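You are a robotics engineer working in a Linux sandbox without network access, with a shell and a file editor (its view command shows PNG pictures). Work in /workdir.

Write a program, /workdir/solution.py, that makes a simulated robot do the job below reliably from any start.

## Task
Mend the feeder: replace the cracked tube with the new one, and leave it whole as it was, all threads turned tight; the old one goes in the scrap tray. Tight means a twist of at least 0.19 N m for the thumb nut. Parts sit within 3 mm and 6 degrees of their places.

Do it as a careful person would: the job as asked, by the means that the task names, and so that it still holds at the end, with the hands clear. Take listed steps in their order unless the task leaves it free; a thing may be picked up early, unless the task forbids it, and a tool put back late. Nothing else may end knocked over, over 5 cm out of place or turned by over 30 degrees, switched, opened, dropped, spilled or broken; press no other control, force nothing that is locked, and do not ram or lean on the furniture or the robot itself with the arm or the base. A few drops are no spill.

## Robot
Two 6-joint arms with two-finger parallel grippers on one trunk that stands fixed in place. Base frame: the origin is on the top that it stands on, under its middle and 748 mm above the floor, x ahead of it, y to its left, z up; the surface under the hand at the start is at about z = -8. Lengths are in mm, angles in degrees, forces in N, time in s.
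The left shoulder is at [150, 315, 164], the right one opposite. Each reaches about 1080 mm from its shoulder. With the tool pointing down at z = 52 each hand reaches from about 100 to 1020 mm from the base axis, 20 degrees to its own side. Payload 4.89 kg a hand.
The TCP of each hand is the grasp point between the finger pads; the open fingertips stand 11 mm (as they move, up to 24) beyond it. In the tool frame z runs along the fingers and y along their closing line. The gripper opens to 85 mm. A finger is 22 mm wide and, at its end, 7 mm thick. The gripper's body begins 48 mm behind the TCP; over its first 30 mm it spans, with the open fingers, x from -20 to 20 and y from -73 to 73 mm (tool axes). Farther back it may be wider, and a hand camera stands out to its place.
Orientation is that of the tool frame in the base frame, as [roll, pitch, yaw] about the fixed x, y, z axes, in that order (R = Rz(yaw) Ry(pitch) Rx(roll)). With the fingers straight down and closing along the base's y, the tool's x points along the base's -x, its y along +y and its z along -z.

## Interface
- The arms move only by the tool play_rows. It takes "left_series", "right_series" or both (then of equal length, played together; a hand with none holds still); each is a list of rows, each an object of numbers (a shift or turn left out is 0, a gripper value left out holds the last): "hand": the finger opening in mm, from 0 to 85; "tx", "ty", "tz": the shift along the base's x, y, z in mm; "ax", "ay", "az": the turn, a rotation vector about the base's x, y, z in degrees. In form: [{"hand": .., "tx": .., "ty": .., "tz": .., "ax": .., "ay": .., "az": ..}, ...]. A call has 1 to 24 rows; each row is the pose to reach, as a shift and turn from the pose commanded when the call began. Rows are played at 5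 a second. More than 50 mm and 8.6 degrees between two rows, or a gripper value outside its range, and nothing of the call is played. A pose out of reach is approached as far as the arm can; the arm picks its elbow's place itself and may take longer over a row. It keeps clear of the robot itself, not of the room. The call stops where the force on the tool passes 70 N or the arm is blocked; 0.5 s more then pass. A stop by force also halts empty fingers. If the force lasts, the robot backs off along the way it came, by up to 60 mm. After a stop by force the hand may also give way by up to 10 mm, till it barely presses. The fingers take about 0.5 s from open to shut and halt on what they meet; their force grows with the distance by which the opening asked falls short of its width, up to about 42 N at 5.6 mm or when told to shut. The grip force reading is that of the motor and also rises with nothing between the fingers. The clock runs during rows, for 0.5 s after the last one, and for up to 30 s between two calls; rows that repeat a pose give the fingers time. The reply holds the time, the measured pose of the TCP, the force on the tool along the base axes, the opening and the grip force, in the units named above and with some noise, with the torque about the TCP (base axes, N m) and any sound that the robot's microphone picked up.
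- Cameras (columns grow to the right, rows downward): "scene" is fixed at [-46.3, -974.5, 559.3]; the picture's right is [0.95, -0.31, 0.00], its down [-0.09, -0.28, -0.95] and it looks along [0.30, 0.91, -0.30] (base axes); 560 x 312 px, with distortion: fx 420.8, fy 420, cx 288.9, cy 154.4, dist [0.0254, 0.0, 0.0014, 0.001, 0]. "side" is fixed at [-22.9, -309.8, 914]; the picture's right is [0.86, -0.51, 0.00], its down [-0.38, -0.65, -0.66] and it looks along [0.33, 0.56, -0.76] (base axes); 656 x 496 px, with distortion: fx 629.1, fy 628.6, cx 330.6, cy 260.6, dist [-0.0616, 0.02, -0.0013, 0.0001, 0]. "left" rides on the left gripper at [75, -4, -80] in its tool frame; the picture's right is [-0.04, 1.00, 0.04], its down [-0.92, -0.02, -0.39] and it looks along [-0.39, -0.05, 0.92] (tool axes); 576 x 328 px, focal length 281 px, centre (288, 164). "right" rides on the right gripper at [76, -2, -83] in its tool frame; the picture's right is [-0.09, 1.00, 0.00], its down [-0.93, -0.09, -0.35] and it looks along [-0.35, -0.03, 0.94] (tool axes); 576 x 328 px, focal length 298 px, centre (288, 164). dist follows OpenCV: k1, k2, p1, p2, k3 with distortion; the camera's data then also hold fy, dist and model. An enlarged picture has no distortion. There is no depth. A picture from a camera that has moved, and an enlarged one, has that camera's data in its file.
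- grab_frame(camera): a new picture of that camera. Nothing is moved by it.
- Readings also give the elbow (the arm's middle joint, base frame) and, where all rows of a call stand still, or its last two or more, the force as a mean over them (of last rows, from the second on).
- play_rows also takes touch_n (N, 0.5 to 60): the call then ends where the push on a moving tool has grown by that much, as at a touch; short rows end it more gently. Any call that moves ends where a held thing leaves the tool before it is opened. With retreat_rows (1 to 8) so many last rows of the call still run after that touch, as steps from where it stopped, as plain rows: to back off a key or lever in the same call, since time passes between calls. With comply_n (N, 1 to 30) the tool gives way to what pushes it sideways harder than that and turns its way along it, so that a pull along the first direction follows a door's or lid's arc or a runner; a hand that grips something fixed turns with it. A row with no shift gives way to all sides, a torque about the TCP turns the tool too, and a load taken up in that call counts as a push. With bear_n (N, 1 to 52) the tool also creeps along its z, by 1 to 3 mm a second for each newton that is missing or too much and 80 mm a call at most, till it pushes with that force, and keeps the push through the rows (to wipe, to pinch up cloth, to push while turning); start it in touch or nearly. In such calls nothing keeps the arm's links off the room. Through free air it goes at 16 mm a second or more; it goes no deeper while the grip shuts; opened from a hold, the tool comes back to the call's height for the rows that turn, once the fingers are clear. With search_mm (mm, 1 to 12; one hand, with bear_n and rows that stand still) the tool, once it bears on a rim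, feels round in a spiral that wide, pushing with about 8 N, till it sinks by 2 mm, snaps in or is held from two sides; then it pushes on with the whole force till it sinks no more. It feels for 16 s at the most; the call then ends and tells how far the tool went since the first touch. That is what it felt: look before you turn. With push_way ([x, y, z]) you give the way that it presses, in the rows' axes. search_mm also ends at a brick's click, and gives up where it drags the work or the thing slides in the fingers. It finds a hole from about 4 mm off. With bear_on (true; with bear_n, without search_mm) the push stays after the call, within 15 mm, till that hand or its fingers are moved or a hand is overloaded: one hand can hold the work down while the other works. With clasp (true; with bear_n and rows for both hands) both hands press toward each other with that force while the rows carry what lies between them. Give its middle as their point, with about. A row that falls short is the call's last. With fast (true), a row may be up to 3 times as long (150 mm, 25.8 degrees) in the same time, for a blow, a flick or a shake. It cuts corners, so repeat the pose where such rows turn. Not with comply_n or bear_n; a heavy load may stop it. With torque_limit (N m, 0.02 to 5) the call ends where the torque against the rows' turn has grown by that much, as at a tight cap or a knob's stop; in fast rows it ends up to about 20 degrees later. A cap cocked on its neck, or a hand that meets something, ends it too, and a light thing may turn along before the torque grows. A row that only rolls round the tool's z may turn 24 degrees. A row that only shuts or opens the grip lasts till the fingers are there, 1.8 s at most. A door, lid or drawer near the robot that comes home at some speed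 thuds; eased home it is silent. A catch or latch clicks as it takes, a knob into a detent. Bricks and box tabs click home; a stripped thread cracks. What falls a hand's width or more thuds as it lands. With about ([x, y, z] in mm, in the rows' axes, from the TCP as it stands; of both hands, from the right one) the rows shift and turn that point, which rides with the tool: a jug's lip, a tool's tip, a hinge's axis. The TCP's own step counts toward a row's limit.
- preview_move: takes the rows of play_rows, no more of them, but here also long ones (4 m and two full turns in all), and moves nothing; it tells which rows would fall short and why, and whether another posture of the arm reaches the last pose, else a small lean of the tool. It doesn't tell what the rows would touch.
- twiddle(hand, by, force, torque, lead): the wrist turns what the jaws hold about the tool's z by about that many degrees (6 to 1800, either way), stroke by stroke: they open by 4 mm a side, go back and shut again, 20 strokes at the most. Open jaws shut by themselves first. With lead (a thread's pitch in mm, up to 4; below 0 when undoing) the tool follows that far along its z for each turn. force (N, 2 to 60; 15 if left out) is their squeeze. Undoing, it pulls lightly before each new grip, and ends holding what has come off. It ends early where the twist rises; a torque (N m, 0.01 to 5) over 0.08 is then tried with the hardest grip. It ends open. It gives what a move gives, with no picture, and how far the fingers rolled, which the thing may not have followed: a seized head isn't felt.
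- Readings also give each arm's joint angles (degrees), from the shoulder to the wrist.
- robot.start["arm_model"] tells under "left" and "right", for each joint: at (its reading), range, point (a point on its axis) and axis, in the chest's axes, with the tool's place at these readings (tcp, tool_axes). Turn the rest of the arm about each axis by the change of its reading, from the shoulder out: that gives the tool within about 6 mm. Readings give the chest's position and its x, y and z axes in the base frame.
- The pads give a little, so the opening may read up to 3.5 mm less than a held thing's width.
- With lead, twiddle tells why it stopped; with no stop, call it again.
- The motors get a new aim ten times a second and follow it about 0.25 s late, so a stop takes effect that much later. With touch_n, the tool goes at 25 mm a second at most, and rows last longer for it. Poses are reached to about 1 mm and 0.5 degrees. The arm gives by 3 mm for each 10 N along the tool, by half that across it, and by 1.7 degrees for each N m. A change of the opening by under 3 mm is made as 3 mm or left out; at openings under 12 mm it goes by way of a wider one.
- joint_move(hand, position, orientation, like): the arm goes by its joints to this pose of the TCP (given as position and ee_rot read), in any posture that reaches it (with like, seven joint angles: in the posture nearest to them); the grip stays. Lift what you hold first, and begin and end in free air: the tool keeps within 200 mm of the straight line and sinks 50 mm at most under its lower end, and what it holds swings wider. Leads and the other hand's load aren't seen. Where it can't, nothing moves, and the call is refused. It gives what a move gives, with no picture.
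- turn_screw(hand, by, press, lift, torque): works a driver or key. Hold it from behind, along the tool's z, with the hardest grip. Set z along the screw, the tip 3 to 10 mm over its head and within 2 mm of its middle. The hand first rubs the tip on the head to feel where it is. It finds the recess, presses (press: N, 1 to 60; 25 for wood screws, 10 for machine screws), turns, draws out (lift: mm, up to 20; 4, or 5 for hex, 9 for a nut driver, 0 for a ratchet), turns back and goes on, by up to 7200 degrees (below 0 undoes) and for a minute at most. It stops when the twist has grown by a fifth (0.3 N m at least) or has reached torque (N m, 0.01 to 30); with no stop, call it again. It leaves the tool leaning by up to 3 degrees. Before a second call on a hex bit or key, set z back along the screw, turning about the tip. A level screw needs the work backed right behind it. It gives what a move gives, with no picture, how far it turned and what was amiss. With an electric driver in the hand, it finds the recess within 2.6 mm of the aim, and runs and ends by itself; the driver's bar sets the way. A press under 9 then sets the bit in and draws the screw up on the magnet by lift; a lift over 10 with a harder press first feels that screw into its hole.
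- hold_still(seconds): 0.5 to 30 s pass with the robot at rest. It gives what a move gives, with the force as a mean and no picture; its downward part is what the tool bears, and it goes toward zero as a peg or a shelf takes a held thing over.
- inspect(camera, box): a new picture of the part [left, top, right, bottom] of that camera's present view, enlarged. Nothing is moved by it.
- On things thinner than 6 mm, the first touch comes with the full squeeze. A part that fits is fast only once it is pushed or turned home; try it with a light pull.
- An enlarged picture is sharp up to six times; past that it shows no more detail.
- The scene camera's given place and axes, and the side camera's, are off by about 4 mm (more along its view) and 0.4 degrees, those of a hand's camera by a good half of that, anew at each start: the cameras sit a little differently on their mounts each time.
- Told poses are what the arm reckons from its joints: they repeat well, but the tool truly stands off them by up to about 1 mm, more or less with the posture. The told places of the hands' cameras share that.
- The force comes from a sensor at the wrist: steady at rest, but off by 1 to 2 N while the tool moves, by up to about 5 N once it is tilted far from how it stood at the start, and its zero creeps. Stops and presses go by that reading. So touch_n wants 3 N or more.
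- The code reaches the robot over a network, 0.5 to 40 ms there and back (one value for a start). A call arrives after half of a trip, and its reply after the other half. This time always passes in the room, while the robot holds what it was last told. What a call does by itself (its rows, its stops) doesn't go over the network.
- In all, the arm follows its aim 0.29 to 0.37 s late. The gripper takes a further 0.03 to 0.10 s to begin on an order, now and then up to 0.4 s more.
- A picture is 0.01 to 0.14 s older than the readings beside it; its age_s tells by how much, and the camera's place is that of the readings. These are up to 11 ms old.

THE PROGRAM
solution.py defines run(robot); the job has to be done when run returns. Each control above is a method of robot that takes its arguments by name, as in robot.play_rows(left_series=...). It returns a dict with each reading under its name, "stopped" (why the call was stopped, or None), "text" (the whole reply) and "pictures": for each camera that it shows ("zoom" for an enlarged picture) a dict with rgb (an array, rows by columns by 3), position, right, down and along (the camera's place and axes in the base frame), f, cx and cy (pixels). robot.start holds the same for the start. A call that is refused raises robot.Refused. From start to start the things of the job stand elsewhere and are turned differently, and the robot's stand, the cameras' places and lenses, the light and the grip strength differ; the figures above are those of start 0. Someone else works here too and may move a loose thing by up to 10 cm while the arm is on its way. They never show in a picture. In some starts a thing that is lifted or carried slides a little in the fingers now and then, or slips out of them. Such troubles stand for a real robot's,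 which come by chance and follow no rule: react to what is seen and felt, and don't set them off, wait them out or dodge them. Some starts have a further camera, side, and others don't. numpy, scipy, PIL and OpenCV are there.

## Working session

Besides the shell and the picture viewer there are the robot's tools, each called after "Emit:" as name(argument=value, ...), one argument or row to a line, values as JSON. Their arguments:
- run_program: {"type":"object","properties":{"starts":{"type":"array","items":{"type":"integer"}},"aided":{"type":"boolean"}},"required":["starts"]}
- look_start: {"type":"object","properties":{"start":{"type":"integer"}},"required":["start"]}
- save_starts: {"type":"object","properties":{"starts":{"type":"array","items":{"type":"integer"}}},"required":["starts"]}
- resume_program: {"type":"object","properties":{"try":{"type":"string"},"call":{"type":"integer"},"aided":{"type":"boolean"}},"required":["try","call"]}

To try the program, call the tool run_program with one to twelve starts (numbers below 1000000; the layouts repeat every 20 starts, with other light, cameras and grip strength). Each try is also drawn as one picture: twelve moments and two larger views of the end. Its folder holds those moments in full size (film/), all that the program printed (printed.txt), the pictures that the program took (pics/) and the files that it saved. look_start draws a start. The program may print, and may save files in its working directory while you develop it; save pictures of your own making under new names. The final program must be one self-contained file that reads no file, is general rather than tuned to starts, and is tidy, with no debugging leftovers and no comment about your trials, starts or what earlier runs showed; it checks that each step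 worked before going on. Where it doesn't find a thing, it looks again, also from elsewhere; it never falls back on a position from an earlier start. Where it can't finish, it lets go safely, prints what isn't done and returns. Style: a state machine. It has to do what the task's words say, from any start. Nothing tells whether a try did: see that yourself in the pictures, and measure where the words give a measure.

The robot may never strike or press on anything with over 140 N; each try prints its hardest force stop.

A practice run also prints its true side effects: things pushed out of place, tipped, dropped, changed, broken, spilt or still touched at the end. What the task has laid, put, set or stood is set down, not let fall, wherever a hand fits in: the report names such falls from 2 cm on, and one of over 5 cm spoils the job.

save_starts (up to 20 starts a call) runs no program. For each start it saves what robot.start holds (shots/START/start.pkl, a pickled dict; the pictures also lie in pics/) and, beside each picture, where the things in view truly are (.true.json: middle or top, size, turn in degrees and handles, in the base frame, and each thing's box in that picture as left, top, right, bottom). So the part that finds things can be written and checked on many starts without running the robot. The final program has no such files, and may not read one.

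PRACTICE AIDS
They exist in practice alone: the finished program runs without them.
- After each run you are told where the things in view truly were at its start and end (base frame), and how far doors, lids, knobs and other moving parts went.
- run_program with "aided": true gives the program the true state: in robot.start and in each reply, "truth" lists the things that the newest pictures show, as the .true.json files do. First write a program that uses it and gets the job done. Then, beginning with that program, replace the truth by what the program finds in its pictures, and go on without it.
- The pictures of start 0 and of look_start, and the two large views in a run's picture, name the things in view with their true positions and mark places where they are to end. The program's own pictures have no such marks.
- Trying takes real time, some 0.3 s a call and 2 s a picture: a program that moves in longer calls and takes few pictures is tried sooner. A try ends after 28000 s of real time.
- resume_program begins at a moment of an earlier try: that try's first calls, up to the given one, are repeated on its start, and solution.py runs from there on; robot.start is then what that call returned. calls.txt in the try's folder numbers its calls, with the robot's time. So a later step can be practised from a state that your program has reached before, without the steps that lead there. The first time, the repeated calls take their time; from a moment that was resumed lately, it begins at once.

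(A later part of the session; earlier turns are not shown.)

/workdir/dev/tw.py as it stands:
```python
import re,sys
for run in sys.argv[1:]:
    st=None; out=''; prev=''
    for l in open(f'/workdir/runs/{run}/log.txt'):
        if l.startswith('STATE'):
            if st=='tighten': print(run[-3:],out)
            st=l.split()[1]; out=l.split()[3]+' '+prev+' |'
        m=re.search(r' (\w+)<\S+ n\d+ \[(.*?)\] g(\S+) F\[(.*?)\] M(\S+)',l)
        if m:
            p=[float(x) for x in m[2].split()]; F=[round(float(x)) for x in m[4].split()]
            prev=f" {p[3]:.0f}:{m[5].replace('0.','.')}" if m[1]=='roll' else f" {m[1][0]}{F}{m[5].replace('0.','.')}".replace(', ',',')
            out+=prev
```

```bash
cd /workdir/dev; cat src/e_arm.py src/g_scout.py
```

```text
# ---------------------------------------------------------------------- arms

UPPER_ARM, FOREARM, WRIST, HAND = 425.0, 392.0, 100.0, 242.0
SHOULDER_OFFSET, FOREARM_OFFSET, WRIST_OFFSET = 138.0, 7.0, 134.0
ROLL_STEP, ROLL_LIMIT, ELBOW_LIMITS = 23.5, 168.0, (20.0, 160.0)
STIFFNESS = np.array([5.5, 5.5, 2.7])  # of the upright tool, in N for each mm
GRIP, HARD_GRIP = 42.0, 70.0  # a grip that is harder than need be can chatter
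MAST = np.array([(0, 0, 25, 68), (0, 0, 90, 62), (-70, 0, 105, 42), (40, 0, 100, 38)]
                + [(-0.3 * rise, 0, 120 + rise, 36) for rise in range(0, 900, 45)], float)


def chain(a, b, radius, count):
    """Balls (x, y, z, radius) along the links from a to b."""
    centres = a[:, None] + (b - a)[:, None] * np.linspace(0, 1, count)[:, None]
    return np.concatenate([centres, np.full(centres.shape[:2] + (1,), float(radius))], -1)


def carried(balls, poses):
    """Balls given in the tool frame, at each of the poses."""
    centres = poses[:, None, :3] + np.einsum("nij,kj->nki", tool_axes(poses), balls[:, :3])
    return np.concatenate([centres, np.broadcast_to(balls[:, 3:], centres.shape[:2] + (1,))], -1)


def ball_gap(a, b):
    """The least gap between two sets of balls, for each pose."""
    between = np.linalg.norm(a[:, :, None, :3] - b[:, None, :, :3], axis=-1)
    return (between - a[:, :, None, 3] - b[:, None, :, 3]).min((1, 2))


def gripper_balls(gap):
    tip, half = fingertip(gap), gap / 2
    finger = [(x, half + 4, tip - back, 6.5) for x in (-6, 6) for back in (5, 16)]
    finger += [(0, half + 9, tip - 32, 14), (0, half + 16, tip - 52, 20), (0, half / 2 + 34, -62, 22)]
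    body = [(0, 0, -72, 26), (0, 0, -105, 42), (-45, 0, -105, 28), (52, 0, -112, 16), (82, 0, -96, 26)]
    return np.array(finger + [(x, -y, z, r) for x, y, z, r in finger] + body, float)


class Arm:
    """One arm: where its links are at a tool pose, its readings, and its plain moves."""

    def __init__(self, robot, side):
        self.robot, self.side = robot, side
        self.base = np.add(robot.start["arm_model"][side]["point"][0], robot.start["chest position"])
        self.inward = -np.sign(self.base[1])
        self.mount = np.zeros(6)
        self.calibrated = False
        self.least_gap = None    # while a part is held: the opening below which it is gone
        self.squeeze_rate = 7.0  # grip force for each mm that the opening asked falls short
        self.tare = np.zeros(4)
        self.read(robot.start)
        self.aim, self.aim_axes = self.tcp, self.axes
        picture = robot.start["pictures"][side]
        self.camera = {key: np.asarray(picture[key]) @ self.axes for key in ("right", "down", "along")}
        self.camera_place = (picture["position"] - self.tcp) @ self.axes
        self.lens = picture
        self.pitch = np.degrees(np.arctan2(-self.camera["along"][0], self.camera["along"][2]))
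        self.lookout = np.array([305, -230 * self.inward, 655, 0, 10 - self.pitch])
        self.park = np.array([60, -200 * self.inward, 680, 40 * self.inward, 0])

    def stands_at(self, pose):
        return np.abs(self.pose - pose).max() < 4

    @property
    def load(self):
        """The force on the tool since it was zeroed."""
        return (self.wrench - self.tare)[:3]

    @property
    def twist(self):
        """The same for the torque about the upright."""
        return (self.wrench - self.tare)[3]

    def posture(self, poses):
        """The links as balls (near the base, middle, wrist), the roll, and the joints' slack."""
        axes = tool_axes(poses)
        tool_x, tool_z = axes[..., 0], axes[..., 2]
        wrist = poses[:, :3] - HAND * tool_z
        reach = level_distance(wrist, self.base)
        pan = bearing(wrist - self.base) - self.inward * np.degrees(
            np.arcsin(np.minimum(WRIST_OFFSET / reach, 1)))
        ahead, aside = heading(pan), heading(pan + 90 * self.inward)
        hinge = unit(np.cross(tool_z, aside)) * self.inward
        knuckle = wrist - WRIST * hinge
        end = knuckle - WRIST_OFFSET * aside
        length = np.linalg.norm(end - self.base, axis=1)
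        bend = np.arccos(np.clip((length ** 2 - UPPER_ARM ** 2 - FOREARM ** 2) / (2 * UPPER_ARM * FOREARM), -1, 1))
        lean = (np.arctan2(((end - self.base) * ahead).sum(1), end[:, 2] - self.base[2])
                - np.arctan2(FOREARM * np.sin(bend), UPPER_ARM + FOREARM * np.cos(bend)))[:, None]
        base = np.tile(self.base, (len(poses), 1))
        elbow = base + UPPER_ARM * (ahead * np.sin(lean) + UP * np.cos(lean))
        roll = np.degrees(np.arctan2((np.cross(tool_x, hinge) * tool_z).sum(1), -(tool_x * hinge).sum(1)))
        slack = np.min([ROLL_LIMIT - np.abs(roll), np.degrees(bend) - ELBOW_LIMITS[0],
                        ELBOW_LIMITS[1] - np.degrees(bend), reach - 1.3 * WRIST_OFFSET], 0)
        near = [chain(base - 130 * UP, base, 70, 3), chain(base, base + 160 * aside, 62, 4),
                chain(base + SHOULDER_OFFSET * aside, elbow + SHOULDER_OFFSET * aside, 54, 10)]
        middle = [chain(elbow + 150 * aside, elbow + FOREARM_OFFSET * aside, 60, 3),
                  chain(elbow + FOREARM_OFFSET * aside, end + FOREARM_OFFSET * aside, 44, 9)]
        far = [chain(end - 15 * aside, knuckle, 46, 4), chain(knuckle - 22 * hinge, wrist, 46, 4),
               chain(wrist - 22 * tool_z, wrist + 110 * tool_z, 44, 4)]
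        return [np.concatenate(links, 1) for links in (near, middle, far)], pan, roll, slack

    def balls(self, pose):
        links = self.posture(pose[None])[0] + [carried(gripper_balls(85), pose[None])]
        return np.concatenate(links, 1)[0]

    def unwound(self, poses):
        """The same poses, with the yaws that the wrist reaches without passing its stop."""
        _, pan, roll, _ = self.posture(poses)
        poses = poses.copy()
        poses[:, 3] = pan - roll + wrap(poses[:, 3] - pan + roll)
        return poses

    def roll_left(self, pose, way):
        """How far the upright tool can still turn from a pose, to the left (+1) or right (-1)."""
        return ROLL_LIMIT - 4 + way * self.posture(pose[None])[2][0]

    def read(self, reply):
        own = {key[len(self.side) + 1:]: value for key, value in reply.items() if key.startswith(self.side)}
        self.tcp = np.array(own["position"], float)
        self.axes = Rotation.from_euler("xyz", own["ee_rot"], degrees=True).as_matrix()
        self.gap, self.squeeze = own["finger_gap"], own["finger_force"]
        self.wrench = np.r_[own["contact_force"], own["moment"][2]]
        yaw = bearing(self.axes[:, 1]) - 90
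        tilt = np.degrees(np.arctan2(self.axes[:, 2] @ heading(yaw), -self.axes[2, 2]))
        self.pose = self.unwound(np.array([[*self.tcp, yaw, tilt]]))[0]

    def play(self, poses, gap=None, **options):
        """Play poses as rows, or with None stand still. Returns why the call stopped, if it did."""
        rows = []
        for pose in poses:
            values = np.zeros(6)
            if pose is not None:
                spin = Rotation.from_matrix(tool_axes(pose) @ self.aim_axes.T).as_rotvec(degrees=True)
                values = np.r_[pose[:3] - self.aim, spin]
            rows.append(values)
        return self.play_shifts(rows, gap, **options)

    def play_shifts(self, shifts, gap=None, **options):
        shifts = np.array(shifts, float)
        rows = [dict(zip(("tx", "ty", "tz", "ax", "ay", "az"), map(float, shift))) for shift in shifts]
        if gap is not None:
            rows[0]["hand"] = float(np.clip(gap, 0, 85))
        reply = self.robot.play_rows(**{self.side + "_series": rows}, **options)
        self.read(reply)
        self.aim, self.aim_axes = self.aim + shifts[-1][:3], turn(shifts[-1][3:]) @ self.aim_axes
        trust = 1.0 if reply["stopped"] or np.linalg.norm(self.tcp - self.aim) > 2 else 0.15
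        lag = Rotation.from_matrix(self.axes @ self.aim_axes.T).as_rotvec(degrees=True)
        self.aim, self.aim_axes = self.aim + trust * (self.tcp - self.aim), turn(trust * lag) @ self.aim_axes
        if self.least_gap is not None and self.gap < self.least_gap:
            self.least_gap = None
            raise Trouble("the part slipped out of the fingers")
        return reply["stopped"]

    def move(self, goal, step=40.0, gap=None, **options):
        """Go straight to a pose. Returns whether a touch that was asked for ended the move."""
        poses = between(self.pose, goal, step, 7.5)[1:]
        for first in range(0, len(poses), 20):
            stopped = self.play(poses[first:first + 20], gap, **options)
            if stopped and "touch_n" not in options:
                raise Trouble(f"the {self.side} arm was held up: {stopped}")
            if stopped:
                return True
        if np.linalg.norm(self.tcp - goal[:3]) > 10:
            raise Trouble(f"the {self.side} arm fell short of its goal")
        return False

    def feel(self, goal, step=5.0, force=6.0):
        return self.move(goal, step, touch_n=force)

    def set_gap(self, gap):
        self.least_gap = None
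        self.play([None, None], gap)

    def zero(self):
        self.tare = self.wrench

    def grip(self, width, force):
        """Shut the fingers with about this force, and tell whether they hold something of this width."""
        self.zero()
        asked = width - np.clip(force / self.squeeze_rate, 5, 14)
        self.set_gap(asked)
        if not max(asked + 1.5, width - 5) < self.gap < width + 3:
            return False
        self.squeeze_rate = max(self.squeeze, 1) / (self.gap - asked)
        self.least_gap = max(asked + 1.2, width - 6)
        return True

    def nudge(self, shift):
        self.play_shifts([[*shift, 0, 0, 0]] * 2)

    def bear(self, force=None):
        """Give way to what pushes the tool sideways and, if a force is given, press down with it."""
        for _ in range(4):
            excess = self.load - (self.load[2] if force is None else force) * UP
            if np.abs(excess).max() > 2.2:
                self.nudge(excess / STIFFNESS)

    def roll(self, angle, pivot, lead=0.0, **options):
        """Turn about the upright through a pivot, rising by lead for each turn."""
        radius = (self.tcp - pivot) * [1, 1, 0]
        angles = np.linspace(0, angle, int(abs(angle) / ROLL_STEP) + 2)[1:]
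        return self.play_shifts([np.r_[turn(a * UP) @ radius - radius + lead * a / 360 * UP, a * UP]
                                 for a in angles], **options)

    def picture(self, points=None):
        """A new picture, enlarged round the points if any are given."""
        if points is not None:
            told = {key: self.axes @ axis for key, axis in self.camera.items()}
            told["position"] = self.tcp + self.axes @ self.camera_place
            whole = View({**self.lens, **told}, self.tcp, self.axes, self.gap, self.mount)
            size = np.array(whole.rgb.shape[1::-1])
            pixels = np.clip(whole.project(points), 0, size)
            half = size / 2 * max(*np.ptp(pixels, axis=0) / size, 1 / 6)
            middle = np.clip((pixels.min(0) + pixels.max(0)) / 2, half, size - half)
            box = [int(round(value)) for value in (*(middle - half), *(middle + half))]
            return self.robot.inspect(camera=self.side, box=box)["pictures"]["zoom"]
        return self.robot.grab_frame(camera=self.side)["pictures"][self.side]


def between(a, b, step, turn_step):
    count = max(np.linalg.norm((b - a)[:3]) / step, np.linalg.norm((b - a)[3:]) / turn_step, 1)
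    return np.linspace(a, b, int(np.ceil(count)) + 1)


# ------------------------------------------------------------ finding things

TABLE_AREA = (-80, 520, -480, 600)
TABLE_TILES = grid((70, 370), (-300, 60, 420))
VIEW_SHIFTS = ((0, 0, 0, 0, 0), (0, 120, -60, 0, 0), (0, -120, -60, 0, 0), (0, 0, 0, 0, 15))
SURE = 0.62  # the support from which a thing counts as seen


class Scout:
    """Looks over the table with both hands' cameras and keeps the room's things up to date."""

    def __init__(self, room):
        self.room, self.arms, self.things = room, room.arms, room.things

    def view(self, arm, points=None):
        links = np.concatenate([MAST] + [each.balls(each.pose) for each in self.arms])
        away = np.linalg.norm(links[:, :3] - arm.tcp, axis=1)
        farthest = np.inf if points is None else np.linalg.norm(points - arm.tcp, axis=1).max()
        links = links[(away > 160) & (away < farthest)]
        return View(arm.picture(points), arm.tcp, arm.axes, arm.gap, arm.mount, links)

    def travel(self, arm, goal, gap=None, held=None):
        for pose in self.room.route(arm, arm.unwound(goal[None])[0], max(gap or 0, arm.gap), held):
            arm.move(pose, 30 if held else 40, gap)

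    def overview(self, area):
        return [self.view(arm, grid(area[:2], area[2:], [self.room.table])) for arm in self.arms]

    def man_lookouts(self, shift=VIEW_SHIFTS[0]):
        """Bring both hands to their lookouts, or beside them; the one that makes room goes first."""
        for arm in sorted(self.arms, key=lambda arm: arm.inward * (arm.lookout + shift - arm.pose)[1]):
            if not arm.stands_at(arm.lookout + shift):
                arm.move(arm.lookout + shift)

    def seek(self, name, attempt):
        """Make an attempt at finding a thing from one viewpoint after another."""
        for shift in VIEW_SHIFTS:
            self.man_lookouts(shift)
            found = attempt()
            if found:
                break
        self.man_lookouts()
        if not found:
            raise Trouble(f"the {name} is nowhere to be seen")
        self.things[name] = found
        return found

    def align_cameras(self):
        """Turn each camera that is not calibrated so that it sees the feeder where that is known to be."""
        feeder = self.things["feeder"]
        for arm in (arm for arm in self.arms if not arm.calibrated):
            view = self.view(arm, feeder.hull(30))
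            sureness, seen = sight(view, feeder, reach=16)
            if sureness > 0.5:
                spin = np.degrees(np.cross(unit(seen.middle - view.eye), unit(feeder.middle - view.eye)))
                arm.mount = arm.mount + np.r_[0, 0, 0, spin @ arm.axes]

    def closely(self, thing):
        """The support for a thing in enlarged pictures, and where they show it."""
        others = self.room.others(thing.name)
        arms = sorted(self.arms, key=lambda arm: not arm.calibrated)
        sightings = []
        for arm in arms:
            sightings.append(sight(self.view(arm, thing.hull(20)), thing, others))
            if sightings[-1][0] > 0.75:
                break
        return max(sightings, key=lambda sighting: sighting[0])

    def examine(self, guess):
        """The same for a part that may lie in any way; this takes both cameras."""
        views = [self.view(arm, guess.hull(25)) for arm in self.arms]
        leans = range(0, 91 if guess.shape.reversible else 181, 30)
        ways = [way.moved(guess.middle * [1, 1, 0]) for way in resting(guess.name, self.room.table, guess.scale, leans)]
        sureness, part = likeliest(views, ways, grid(span(16, 2), span(16, 2), (0, 5)), self.room.others(guess.name))
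        rise = part.bottom - self.room.ground(part.middle)
        return (sureness - 0.05) * (abs(rise) < 10), part.moved(-rise * UP)

    def candidates(self, views, guesses, area, step, height=0.0):
        """The best matches in an area, among the spots that are free at a height over the table."""
        skip = [guesses[0].name]
        return search(views, guesses, area, step, lambda spots: self.room.bareness(spots, skip, height) > 6)[:4]

    def find_feeder(self, parts, scales):
        views = self.overview(TABLE_AREA)
        guesses = [standing("feeder", self.room.table * UP, 0, scale, parts) for scale in scales]
        for guess in self.candidates(views, guesses, TABLE_AREA, 8):
            feeder, mounts = register(views, (0, 1), guess, (7, 5, 4, 2.5, 1.5))
            if support(views, feeder) > SURE:
                for arm, mount in zip(self.arms, mounts):
                    arm.mount = arm.mount if arm.calibrated else mount
                return feeder

    def find_fixture(self, name, views, yaws, scales, area):
        """Find the leaflet or the tray, whose yaw and size are not known."""
        guesses = [standing(name, self.room.table * UP, yaw, scale) for yaw, scale in product(yaws, scales)]
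        others = self.room.others(name)
        fits = [refine(views, guess, 12 * LEVEL, [6 * UP], 0.06, others, (7, 5, 4, 2.5, 1.5))
                for guess in self.candidates(views, guesses, area, 9)]
        return surest((support(views, thing, others), thing) for thing in fits)

    def find_leaflet(self):
        return self.find_fixture("leaflet", [self.view(arm) for arm in self.arms],
                                 span(35, 5), (0.96, 1.02, 1.08), (260, 620, -360, 360))

    def find_tray(self):
        return self.find_fixture("tray", self.overview(TABLE_AREA), span(40, 10), (1.0, 1.12), TABLE_AREA)

    def find_standing(self, name):
        guesses = resting(name, self.room.table, self.things["feeder"].scale, [0])
        return surest(map(self.closely, self.candidates(self.overview(TABLE_AREA), guesses, TABLE_AREA, 4)))

    def find_fallen(self, name, near):
        """Find a part however it lies, looking round a place first and then farther and farther off."""
        guesses = resting(name, self.room.table, self.things["feeder"].scale, SHAPES[name].leans)
        tiles = sorted(TABLE_TILES, key=lambda tile: level_distance(tile, near))
        for (x, y), half in [(near[:2], 110)] + [(tile, 180) for tile in tiles]:
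            area = (x - half, x + half, y - half, y + half)
            found = surest(map(self.examine, self.candidates(self.overview(area), guesses, area, 4, 14)))
            if found:
                return found

    def discover(self):
        """Find all the things of the job as they stand at the beginning."""
        self.seek("feeder", lambda: self.find_feeder(FOUND_ORDER, (1.0, 1.1)))
        self.room.table = self.things["feeder"].at[2]
        self.seek("leaflet", self.find_leaflet)
        self.seek("tray", self.find_tray)
        self.seek("new tube", lambda: self.find_standing("new tube")
                  or self.find_fallen("new tube", self.things["feeder"].at))
        self.room.depth = max(400, *(thing.at[0] + 110 for thing in self.room.others("leaflet")))

    def follow_feeder(self, tops):
        """Bring the feeder's place up to date; it may or may not bear one of these further parts."""
        known = self.things["feeder"]
        looks = [known] + [replace(known, parts=(*known.parts, top)) for top in tops]
        seen = surest(map(self.closely, looks)) or self.seek("feeder", lambda: next(
            filter(None, (self.find_feeder(look.parts, [look.scale]) for look in looks)), None))
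        self.things["feeder"] = known.moved((seen.at - known.at) * [1, 1, 0] * (level_distance(seen.at, known.at) > 8))

    def find_again(self, name):
        near = self.things[name].middle
        found = self.seek(name, self.find_tray if name == "tray" else lambda: self.find_fallen(name, near))
        self.room.depth = max(self.room.depth, found.at[0] + 70)

    def in_place(self, name):
        """Whether a thing is where it was, or so near to it that it is found at once."""
        sureness, seen = self.closely(self.things[name])
        if sureness > SURE and level_distance(seen.at, self.things[name].at) > 8:
            self.things[name] = seen
        return sureness > SURE


def surest(sightings):
    """The best supported thing, if that is enough; the search ends at a beyond-doubt one."""
    best, found = SURE, None
    for sureness, thing in sightings:
        if sureness > best:
            best, found = sureness, thing
        if best > 0.8:
            break
    return found
```

```bash
cd /workdir/dev; cat hooks.py; cat lg; cat vw.py; cat mock.py; cat ../runs/023_start84/printed.txt; ls ../runs/023_start84; tail -60 ../runs/023_start84/log.txt | cut -c1-220
```

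```text
# ---- development hooks (not part of the final program)
import pickle as _pk, sys as _sys, traceback as _tb
np.set_printoptions(precision=1, suppress=True, linewidth=200)
_D = dict(n=0, calls=0, clock=0, truth={}, f=None)
def _log(*a):
    if _D['f'] is None: _D['f'] = open('log.txt', 'w')
    print(*a, file=_D['f'], flush=True)
class _Robot:
    def __init__(s, r): s._r = r; s.start = r.start; s.Refused = r.Refused
    def __getattr__(s, k):
        def call(**kw):
            rep = getattr(s._r, k)(**kw); _D['calls'] += 1; _D['clock'] = rep.get('clock', _D['clock']); _D['rep'] = rep
            if k != 'play_rows':
                _D['truth'] = {t['name']: t for t in rep.get('truth') or [] if 'centre' in t}
            return rep
        return call
_TN = {'feeder': 'feeder dish', 'collar': 'perch collar', 'ring': 'top ring', 'roof': 'feeder roof', 'nut': 'thumb nut', 'tray': 'scrap tray'}
def _tr(name):
    t = _D['truth'].get(_TN.get(name, name))
    return f"TRUE {t['centre']} yaw {t['yaw']} tilt {t['tilt']}" if t else ''
def _b(t): return f"{t.name} mid {t.middle} lean {t.lean:.1f} yaw {t.yaw:.0f}"
def _wrap(owner, name, after=None, before=None):
    g = globals(); f = getattr(owner, name) if owner else g[name]
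    def w(*a, **k):
        if before: before(*a, **k)
        try: r = f(*a, **k)
        except Exception as e:
            _log('  !!', name, repr(e)[:150]); raise
        if after: after(r, *a, **k)
        return r
    w.__name__ = name
    setattr(owner, name, w) if owner else g.__setitem__(name, w)
def _view(v, sc, arm, points=None):
    _D['n'] += 1; v.n = _D['n']; job = _D['job']
    pic = {k: x for k, x in v.picture.items() if k != 'rgb'}
    th = list(sc.things.values()) + ([job.part] if job.held else [])
    _pk.dump(dict(pic=pic, png=cv2.imencode('.png', np.asarray(v.picture['rgb']))[1], tcp=v.tcp, axes=v.tool, gap=v.gap, mount=arm.mount, links=v.links,
                  side=arm.side, truth=_D['truth'], things=[(t.name, t.at, t.axes, t.scale, t.parts) for t in th]), _D['vf']); _D['vf'].flush()
def _rows(r, arm, shifts, gap=None, **o):
    fr = _sys._getframe(2); names = []
    while fr and len(names) < 8:
        names.append(fr.f_code.co_name); fr = fr.f_back
    names = [n for n in names if n not in ('w', 'play', 'move', 'run', '<listcomp>')][:2]
    _log(f"    r#{_D['calls']} t{_D['clock']:.0f} {arm.side[0]} {'<'.join(names)} n{len(shifts)} {arm.pose} g{arm.gap}/{arm.squeeze:.0f} F{arm.load} M{arm.twist:.2f}", (r or '')[:40], _D['rep'].get('heard') or '')
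_wrap(Scout, 'view', _view); _wrap(Arm, 'play_shifts', _rows)
_wrap(None, 'sight', lambda r, v, t, *a, **k: _log(f"  sight v{v.n} {r[0]:.2f} {_b(r[1])} moved {r[1].middle - t.middle}", _tr(t.name)))
_wrap(None, 'register', lambda r, vs, *a: _log("  register", [(v.n, round(support([v], r[0]), 2)) for v in vs], r[0].at, round(r[0].scale, 3), np.round(r[1], 2).tolist(), _tr('feeder')))
_wrap(Scout, 'seek', lambda r, s, n, a: _log("  found", _b(s.things[n]), round(s.things[n].scale, 3), _tr(n)))
_wrap(None, 'sight_on_rod', lambda r, v, f, n: _log(f"  onrod v{v.n} {r[0]:.2f} {_b(r[1])}", _tr(n)))
_wrap(Scout, 'examine', lambda r, s, g: _log(f"  exam v{_D['n']} {r[0]:.2f} {_b(r[1])}", _tr(g.name)))
_wrap(Job, 'found_on_rod', lambda r, j, n: _log(f"  found_on_rod v{_D['n']} {r} {_b(j.things[n])}", _tr(n)))
_wrap(Job, 'gauge', lambda r, j: _log(f"  gauge v{_D['n']} {_b(j.part)} change(tool) {j.held.middle - _D['h'].middle}", _tr(j.name)), lambda j: _D.__setitem__('h', j.held))
_wrap(Job, 'seated', lambda r, j, p: p.lean > 0.01 and _log(f"  seated {r} {p.name} off {p.middle - j.feeder.seat_of(p.name).middle} lean {p.lean:.1f} rod {j.feeder.at}", _tr(p.name)))
for _s in 'start review choose calibrate aim pick lift put_aside scrap mount leave_mounted turn_true loosen unscrew screw tighten recover give_up'.split():
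    _wrap(Job, _s, before=lambda j, _s=_s: _log(f"STATE {_s} {j.name} #{_D['calls']} t{_D['clock']:.0f}"))
_wrap(Room, 'transfer', lambda r, room, arm, part, *a: _log("  plan", arm.side, part.name, r and (r.grip, r.place, round(r.yaw))))
def run(robot):
    _D['vf'] = open('views.pkl', 'wb'); _D['job'] = job = Job(_Robot(robot))
    try: job.run()
    except Exception: _log(_tb.format_exc()); print(_tb.format_exc()[-600:])
    print('end', _D['clock'], _D['calls'], _D['n'])
#!/bin/bash
# lg RUN FROM_CALL TO_CALL : log excerpt
awk -v a=$2 -v b=$3 '{if(match($0,/#[0-9]+/)) n=substr($0,RSTART+1,RLENGTH-1)+0; if(n>=a&&n<=b) print}' /workdir/runs/$1/log.txt | sed 's/  */ /g; s/\[ /[/g; s/ \]/]/g; s/ lean 0.0//; s/ tilt 0//; s/\.0\([],]\)/\1/g; s/stopped in row/STOP/; s/array//g; s/ (\(right\|left\) hand)//' | cut -c1-${4:-150}
from common import *
S=load_src(); np.set_printoptions(precision=2,suppress=True,linewidth=170)
TN={'feeder':'feeder dish','dish':'feeder dish','collar':'perch collar','ring':'top ring','roof':'feeder roof','nut':'thumb nut','tray':'scrap tray'}
_C={}
def recs(run):
    if run not in _C:
        f=open(glob.glob(f'/workdir/runs/{run}/views.pkl')[0],'rb'); L=[None]
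        try:
            while 1: L.append(pickle.load(f))
        except Exception: pass
        _C[run]=L
    return _C[run]
def view(run,n):
    d=recs(run)[n]; v=S.View({**d['pic'],'rgb':cv2.imdecode(d['png'],1)},d['tcp'],d['axes'],d['gap'],d['mount'],d['links'])
    v.things={t[0]:S.Body(*t) for t in d['things']}; v.truth={k:d['truth'][TN.get(k,k)] for k in list(S.SHAPES)+['feeder'] if TN.get(k,k) in d['truth']}; v.mount=d['mount']; v.side=d['side']; return v
if __name__=='__main__':
    cols,W=int(sys.argv[1]),int(sys.argv[2]); ims=[]
    for a in sys.argv[3:]:
        if 'start' in a: run=a; continue
        v=view(run,int(a.rstrip('p'))); ims.append(overlay(v,[] if a.endswith('p') else [t for t in v.things.values()],2,label=f'{run[4:]} v{a}'))
    sheet(ims,cols,W)
from common import *
import time,sys
S=load_src(); np.set_printoptions(precision=0,suppress=True,linewidth=200)
class Rb:
    class Refused(Exception): pass
def play_shifts(a,shifts,gap=None,**o):
    sh=np.array(shifts,float); assert len(sh)<=24
    a.aim,a.aim_axes=a.aim+sh[-1,:3],S.turn(sh[-1,3:])@a.aim_axes
    g=a.gap if gap is None else gap
    if sys._getframe(3).f_code.co_name=='grip': g=sys._getframe(3).f_locals['width']
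    a.read({a.side+'_'+k:v for k,v in dict(position=a.aim,ee_rot=S.Rotation.from_matrix(a.aim_axes).as_euler('xyz',degrees=True),finger_gap=g,finger_force=42,contact_force=[0,0,0],moment=[0,0,0]).items()})
    a.robot.t+=0.5+0.2*len(sh)
S.Arm.play_shifts=play_shifts
def feel(a,goal,step=5,force=6):
    c=sys._getframe(1).f_code.co_name
    up=15 if c=='set_down' else (13 if J.name=='nut' else 6) if step==3 else 0
    a.move(S.raised(goal,up),step); return up>0
S.Arm.feel=feel
S.Scout.view=lambda *a:None
def discover(sc):
    T=R.T; z=T['feeder dish']['foot_top_z'][0]; k=T['feeder dish']['size'][2]/171; L=T['leaflet']; y=T['scrap tray_top']
    j=lambda:np.r_[rng.uniform(-1,1,2)*JIT,0]
    sc.things.update(feeder=S.standing('feeder',[*T['feeder dish']['centre'][:2],z],0,k,S.FOUND_ORDER),
      leaflet=S.standing('leaflet',np.r_[L['centre'][:2],z]-S.heading(np.array(L['yaw']+90))*L['size'][1]/2,L['yaw']+90,L['size'][0]/414),
      tray=S.standing('tray',[*y['top'][:2],z],y['yaw'],y['size'][0]/108))
    sc.things['new tube']=S.standing('new tube',[*T['new tube']['centre'][:2],z],0,k); sc.room.table=z
    if JIT:
        n=rng.choice(['feeder','tray','new tube'])
        for _ in range(100):
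            t=sc.things[n].moved(j())
            if sc.room.bareness(t.at[None],[n])[0]>t.shape.radius*t.scale+15: sc.things[n]=t; break
S.Scout.discover=discover
S.Scout.closely=lambda s,t,*a:(1,t); S.Scout.align_cameras=lambda s:None; S.Job.confirm=lambda j,n:None
S.sight=lambda v,t,*a:(1,S.replace(t,axes=S.turn([0,0,R.yaw])) if t.name=='collar' and t.at[2]>30 else t)
S.best_match=lambda v,g,*a:(1,g[0]); S.register=lambda v,c,f,r:(R.note.append(f'cal{len(v)}') or f,[np.zeros(6)]); S.support=lambda v,t,*a:1-(t.name=='collar')*abs(S.wrap(t.yaw-R.yaw,180))
S.Job.gauge=lambda j:None; S.Job.inspect_feeder=lambda j:len(j.feeder.parts)>1 and j.detach()
def spin(j):
    P=np.tile(j.arm.pose,(36,1)); P[:,3]=S.YAWS; P=j.arm.unwound(P); c=j.room.clearance(j.arm,P,40,skip=['nut'])
    c=c[np.abs(j.arm.posture(P)[2])<164].min()
    if c<10: R.note.append(f'SPIN{c:.0f}')
def unscrew(j): spin(j); j.turn_nut(j.arm.roll_left(j.arm.pose,1)); return j.lift
def screw(j): spin(j); j.tight=True; return j.leave_mounted
S.Job.loosen=unscrew; S.Job.screw=screw
tr=S.Room.transfer
def transfer(room,arm,part,*a):
    p=tr(room,arm,part,*a)
    if p: R.plans.append((arm.side,p))
    if V: print('  ',arm.side,part.name,p and (p.grip,p.place,round(p.yaw)))
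    R.note.append(arm.side[0]+('' if p else '-'+part.name[:3])); return p
S.Room.transfer=transfer
def terms(room,arm,poses,gap,skip,held=None):
    (near,middle,far),_,roll,slack=arm.posture(poses)
    hand=S.carried(S.gripper_balls(gap),poses); links=np.concatenate([near[:,3:],middle,far],1)
    other=next(o for o in room.arms if o is not arm); al=np.concatenate([links,hand],1)
    d={t.name[0].upper() if t.name in('feeder','leaflet','tray') else 'p':(t.distance(al[...,:3])-al[...,3]).min(1) for t in room.others(*skip)}
    d.update(g=np.minimum(room.gaps(hand,skip).min(1),room.gaps(links,skip).min(1)-8)+8.1,j=3*slack+4,r=3*(168-np.abs(roll))+3.9,m=S.ball_gap(al,S.MAST[None])-15,o=S.ball_gap(al,other.balls(other.park)[None])-15,s=S.ball_gap(np.concatenate([far[:,4:],hand],1),near)-15)
    return d
def why(j,part,P=None):
    room=j.room; top=j.rod_top+50
    for arm in j.arms:
        P=arm.unwound(S.grip_poses(S.replace(part,name='short tube') if part.name=='collar' else part)); out=[]
        for st in (P,S.backed_off(P),P+np.maximum(top-P[:,2:3],70)*[0,0,1,0,0]):
            d=terms(room,arm,st,S.opening(part),[part.name]); k=list(d); v=np.array([d[q] for q in k]); c=room.clearance(arm,st,S.opening(part),skip=[part.name])
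            out.append(''.join('.' if c[i]>=4 else k[v[:,i].argmin()] for i in range(len(P))))
        print('    ',arm.side[0],part.name[:3],part.at,round(part.yaw),' '.join(out))
IM=[]
sc0=S.Job.scrap
def draw(j):
    im=np.full((330,560,3),255,np.uint8); q=lambda p:(int(300-p[1]/2),int(280-p[0]/2))
    G=S.grid(560-2*np.arange(330),600-2*np.arange(560),[0]); im[(j.room.bareness(G,[])<1).reshape(330,560)]=200
    for t in j.room.others('leaflet','tray'):
        cv2.circle(im,q(t.at),int(t.shape.radius*t.scale/2),(0,120,0)); cv2.putText(im,t.name[:3],q(t.at),0,.4,(0,0,0))
    for side,p in R.plans:
        for a,y in((p.grip,p.grip[3]),(p.place,p.yaw)): p.grip[4] and cv2.line(im,q(a),q(a[:3]-150*S.heading(y)),(0,0,255) if side=='right' else (255,0,0))
    IM.append((im,str(s)))
def scrap(j): draw(j); return sc0(j)
S.Job.scrap=scrap
def stop(j):
    draw(j)
    if W and not j.held: why(j,j.part); j.errand==j.mount and why(j,j.feeder.seat_of(j.name))
S.Job.recover=stop
W='w' in sys.argv and not sys.argv.remove('w')
JIT=float(sys.argv[1]); ss=[int(a) for a in sys.argv[2:]] or range(20); V=len(ss)==1
for s in ss:
    rng=np.random.default_rng(s); R=Rb(); R.start=start(s%20); R.T=truth(s%20); R.t=0; R.note=[]; R.plans=[]; t=time.time(); R.yaw=rng.uniform(0,180) if JIT else R.T['feeder dish']['yaw']
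    J=j=S.Job(R); j.run()
    print(s,'sim',round(R.t),'cpu',round(time.time()-t),' '.join(R.note),flush=True)
sheet(IM,4,480)
put_aside: the part slipped out of the fingers
choose: neither arm has room to move the nut
choose: neither arm has room to move the nut
choose: neither arm has room to move the nut
choose: neither arm has room to move the nut
Not done: the new tube is not mounted; the nut is not mounted; the cracked tube is not in the tray; the nut has not been tightened
end 150.1 122 44
calls.txt
film
film.png
log.txt
pics
printed.txt
solution.py
views.pkl
STATE choose nut #112 t150
  seated False nut off [ 123.5  -30.1 -176.3] lean 87.5 rod [233.   80.1  -0.9] 
  plan left nut None
  plan right nut None
  plan left nut None
  plan right nut None
  plan left nut None
  plan right nut None
  plan left nut None
  plan right nut None
  plan left nut None
  plan right nut None
  plan left nut None
  plan right nut None
  !! choose Trouble('neither arm has room to move the nut')
STATE recover nut #112 t150
STATE review nut #112 t150
  sight v35 0.81 feeder mid [233.2  80.   92.4] lean 0.0 yaw 82 moved [ 0.2 -0.2  0. ] 
  sight v36 0.88 feeder mid [233.   80.1  92.4] lean 0.0 yaw 82 moved [-0.  0.  0.] 
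  sight v37 0.98 tray mid [360.9 291.8  14.4] lean 0.0 yaw 0 moved [ 0.8 -3.   0. ] 
  sight v38 1.02 new tube mid [268.9 -97.7  29.8] lean 0.0 yaw 0 moved [ 0.9 -3.6  0. ] 
  sight v39 0.76 nut mid [356.8  49.9  12.8] lean 87.9 yaw -93 moved [ 0.3 -0.1  0. ] 
STATE choose nut #117 t150
  seated False nut off [ 123.5  -30.1 -176.3] lean 87.5 rod [233.   80.1  -0.9] 
  plan left nut None
  plan right nut None
  plan left nut None
  plan right nut None
  plan left nut None
  plan right nut None
  plan left nut None
  plan right nut None
  plan left nut None
  plan right nut None
  plan left nut None
  plan right nut None
  !! choose Trouble('neither arm has room to move the nut')
STATE recover nut #117 t150
STATE review nut #117 t150
  sight v40 0.82 feeder mid [233.2  80.   92.4] lean 0.0 yaw 82 moved [ 0.2 -0.1  0. ] 
  sight v41 0.87 feeder mid [233.   80.1  92.4] lean 0.0 yaw 82 moved [0. 0. 0.] 
  sight v42 0.99 tray mid [360.9 291.8  14.4] lean 0.0 yaw 0 moved [ 0.8 -3.   0. ] 
  sight v43 1.03 new tube mid [268.9 -97.7  29.8] lean 0.0 yaw 0 moved [ 0.9 -3.6  0. ] 
  sight v44 0.76 nut mid [356.9  49.9  12.8] lean 88.0 yaw -93 moved [ 0.4 -0.1  0. ] 
STATE choose nut #122 t150
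  seated False nut off [ 123.5  -30.1 -176.3] lean 87.5 rod [233.   80.1  -0.9] 
  plan left nut None
  plan right nut None
  plan left nut None
  plan right nut None
  plan left nut None
  plan right nut None
  plan left nut None
  plan right nut None
  plan left nut None
  plan right nut None
  plan left nut None
  plan right nut None
  !! choose Trouble('neither arm has room to move the nut')
STATE give_up nut #122 t150
```

```bash
cd /workdir/dev; python tw.py $(cd ../runs; ls -d 023*); for r in ../runs/023*; do echo $r; cat $r/printed.txt | head; done
```

```text
t78 #512  110:.12 | 107:.14 104:.17 101:.21 99:.23 97:.26 95:.16 93:.24 91:.33 89:.36 n[0,0,0].33 s[0,0,0]-.01 r[0,0,-1]-.03
t79 #398  -53:.09 | -56:.09 -59:.12 -62:.14 -65:.16 -68:.15 -71:.17 -74:.19 -77:.23 -79:.22 -81:.26 -83:.28 -85:.29 -87:.30 -89:.31 n[0,0,1].28 s[0,0,1]-.01 r[0,0,0]-.02
t80 #466  -90:.14 | -93:.17 -96:.17 -99:.19 -102:.22 -104:.25 -106:.27 -108:.28 -110:.27 -112:.32 -113:.34 n[0,0,0].27 s[1,0,0]-.01 r[1,0,-1]-.01
t81 #424  -83:.10 | -86:.07 -89:.09 -92:.11 -95:.11 -98:.13 -101:.16 -104:.16 -107:.20 -109:.20 -111:.21 -113:.25 -115:.23 -117:.23 -119:.24 -121:.21 -123:.15 -125:.12 n[-1,-1,1].06 s[0,-1,0].01 117:.02 r[-1,0,0].01 s[3,2,1].02 n[0,2,8].04 n[0,2,8].03 114:.28 112:.32 110:.31 108:.27 106:.23 104:.22 102:.21 n[-2,-1,0].17 s[0,0,1].01 r[0,0,0].01
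t82 #410  -5:.10 | -8:.11 -11:.15 -14:.16 -16:.18 -19:.21 -21:.20 -24:.23 -25:.24 -28:.29 -29:.28 -32:.26 -34:.23 -35:.21 n[2,-3,-1].06 n[0,-1,0].10 s[0,0,0]-.01 r[0,0,-1]-.01
t83 #437  -50:.19 | -52:.23 -55:.25 -56:.26 -58:.27 -60:.29 -62:.31 -64:.26 n[-1,0,3].21 n[3,-2,0].16 n[0,0,0].12 s[0,0,0]-.01 r[0,0,0]-.02
t85 #372  156:.19 | 154:.21 152:.22 149:.16 148:.24 146:.25 144:.27 142:.20 140:.32 138:.35 136:.38 n[1,0,0].31 s[0,0,0]-.01 r[0,0,0]-.02
t86 #420  46:.09 | 43:.07 40:.11 38:.14 34:.17 32:.16 29:.20 26:.17 24:.17 22:.19 21:.17 18:.17 17:.20 15:.23 12:.24 11:.26 9:.28 7:.27 5:.30 2:.29 n[0,0,0].22 s[0,0,0]-.01 r[0,0,0]-.01
t87 #388  134:.15 | 131:.18 128:.21 126:.21 124:.24 123:.24 120:.27 118:.30 116:.32 114:.29 112:.31 n[4,3,0].19 n[2,0,0].16 s[0,0,0].00 r[0,0,-1]-.01
t88 #354  -126:.11 | -129:.13 -132:.16 -135:.18 -138:.21 -140:.23 -142:.25 -144:.27 -146:.32 -148:.32 -150:.32 -152:.37 n[0,-1,0].19 s[0,0,-1].00 r[0,0,-1]-.01
t89 #418  25:.12 | 22:.08 19:.13 16:.16 13:.17 10:.20 8:.22 6:.20 4:.24 2:.23 0:.30 -2:.29 -4:.33 -6:.34 -8:.37 n[2,3,0].11 n[0,0,0].09 s[0,0,0].00 r[0,0,0]-.02
../runs/023_start78
end 771.8 530 92
../runs/023_start79
end 629.3 421 60
../runs/023_start80
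pick: the fingers did not close on the ring
end 696.0 485 76
../runs/023_start81
pick: the fingers did not close on the roof
end 671.7 464 73
../runs/023_start82
end 663.8 433 61
../runs/023_start83
end 651.9 455 62
../runs/023_start84
put_aside: the part slipped out of the fingers
choose: neither arm has room to move the nut
choose: neither arm has room to move the nut
choose: neither arm has room to move the nut
choose: neither arm has room to move the nut
Not done: the new tube is not mounted; the nut is not mounted; the cracked tube is not in the tray; the nut has not been tightened
end 150.1 122 44
../runs/023_start85
end 600.6 391 60
../runs/023_start86
end 649.0 448 60
../runs/023_start87
end 636.0 408 63
../runs/023_start88
end 588.3 375 60
../runs/023_start89
end 674.3 442 62
```

```bash
cd /workdir/dev; ./lg 023_start84 78 102 190 | head -80; python vw.py 3 500 023_start84 21 22 23 24 25 44
```

```text
 r#78 t122 l set_gap<grip n2 [233. 79.5 204.8 -206.2 0.3] g25.8/35 F[0.2 0.3 0.2] M-0.03 
 r#79 t126 l roll<turn_nut n14 [232.8 79.5 205.6 121.7 -0.] g25.5/35 F[-0.3 0.2 0.2] M-0.04 
 r#80 t127 l nudge<threaded n2 [232.8 79.5 205.6 121.6 0.] g25.5/35 F[0.7 -0.9 -12.5] M-0.01 
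 r#81 t128 l nudge<threaded n2 [232.8 79.5 205.6 121.6 0.] g25.5/35 F[-0.6 1.1 -0.1] M-0.01 
 r#82 t129 l set_gap<let_go n2 [232.8 79.5 205.6 121.6 0.] g38.4/0 F[-0.4 0.1 0.] M-0.02 
 r#83 t132 l roll<regrip n14 [232.6 79.4 206.4 -206.6 0.3] g38.4/0 F[0.3 0.1 0.1] M-0.02 
 r#84 t133 l regrip<unscrew n1 [232.7 79.4 206.5 -206.4 0.3] g38.4/0 F[0.3 0. 0.2] M-0.03 
 r#85 t134 l set_gap<grip n2 [233.4 79.5 206.7 -206.4 0.3] g25.8/42 F[-1.2 2.7 0.5] M0.01 
 r#86 t138 l roll<turn_nut n14 [233.2 78.7 207.1 121.2 0.3] g25.8/41 F[0.1 0.5 -0.1] M0.00 
 r#87 t139 l nudge<threaded n2 [233.2 78.9 210.2 121.2 0.3] g25.8/42 F[-0.3 0.3 -0.8] M0.03 
 r#88 t140 l nudge<threaded n2 [233. 78.8 207.3 121.2 0.3] g25.8/42 F[-0.5 0.1 0.6] M0.01 
STATE lift nut #88 t140
 r#89 t141 l feel<lift n2 [233.1 78.8 215. 121.2 0.3] g25.8/42 F[-0.5 -0.6 -0.9] M0.00 
 r#90 t142 l lift<<module> n2 [232.9 79. 230.3 121.2 0.3] g25.8/41 F[-0.1 -0.2 -1.2] M0.00 
STATE put_aside nut #90 t142
 !! play_shifts Trouble('the part slipped out of the fingers')
 !! put_aside Trouble('the part slipped out of the fingers')
STATE recover nut #91 t145
STATE review nut #91 t145
 r#92 t148 l travel<withdraw n12 [304.4 230.4 654.9 -0.1 -11.4] g85.3/0 F[-0.2 0.3 0.] M0.03 
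 r#93 t150 r man_lookouts<look_from_above n7 [305.8 -230.2 655. 0.1 -11.9] g85.3/0 F[-0.8 0.8 -0.4] M0.04 
 sight v16 0.82 feeder mid [233.2 79.9 92.4] yaw 82 moved [0.1 -0.2 0.] 
 sight v17 0.87 feeder mid [232. 83.2 92.4] yaw 82 moved [-1. 3.1 0.] 
 sight v18 0.98 tray mid [360.8 291.8 14.4] yaw 0 moved [0.8 -3.1 0.] 
 sight v19 1.03 new tube mid [268.9 -97.7 29.8] yaw 0 moved [0.9 -3.6 0.] 
 exam v23 0.71 nut mid [356.5 50. 12.8] lean 87.5 yaw -93 
 exam v25 0.37 nut mid [312.4 83.6 12.2] lean 93.8 yaw -83 
 exam v27 0.30 nut mid [312.4 85.4 12.1] lean 95.5 yaw -87 
 exam v29 0.28 nut mid [309.5 57.4 12.] lean 98.2 yaw -106 
 found nut mid [356.5 50. 12.8] lean 87.5 yaw -93 1.094 
```

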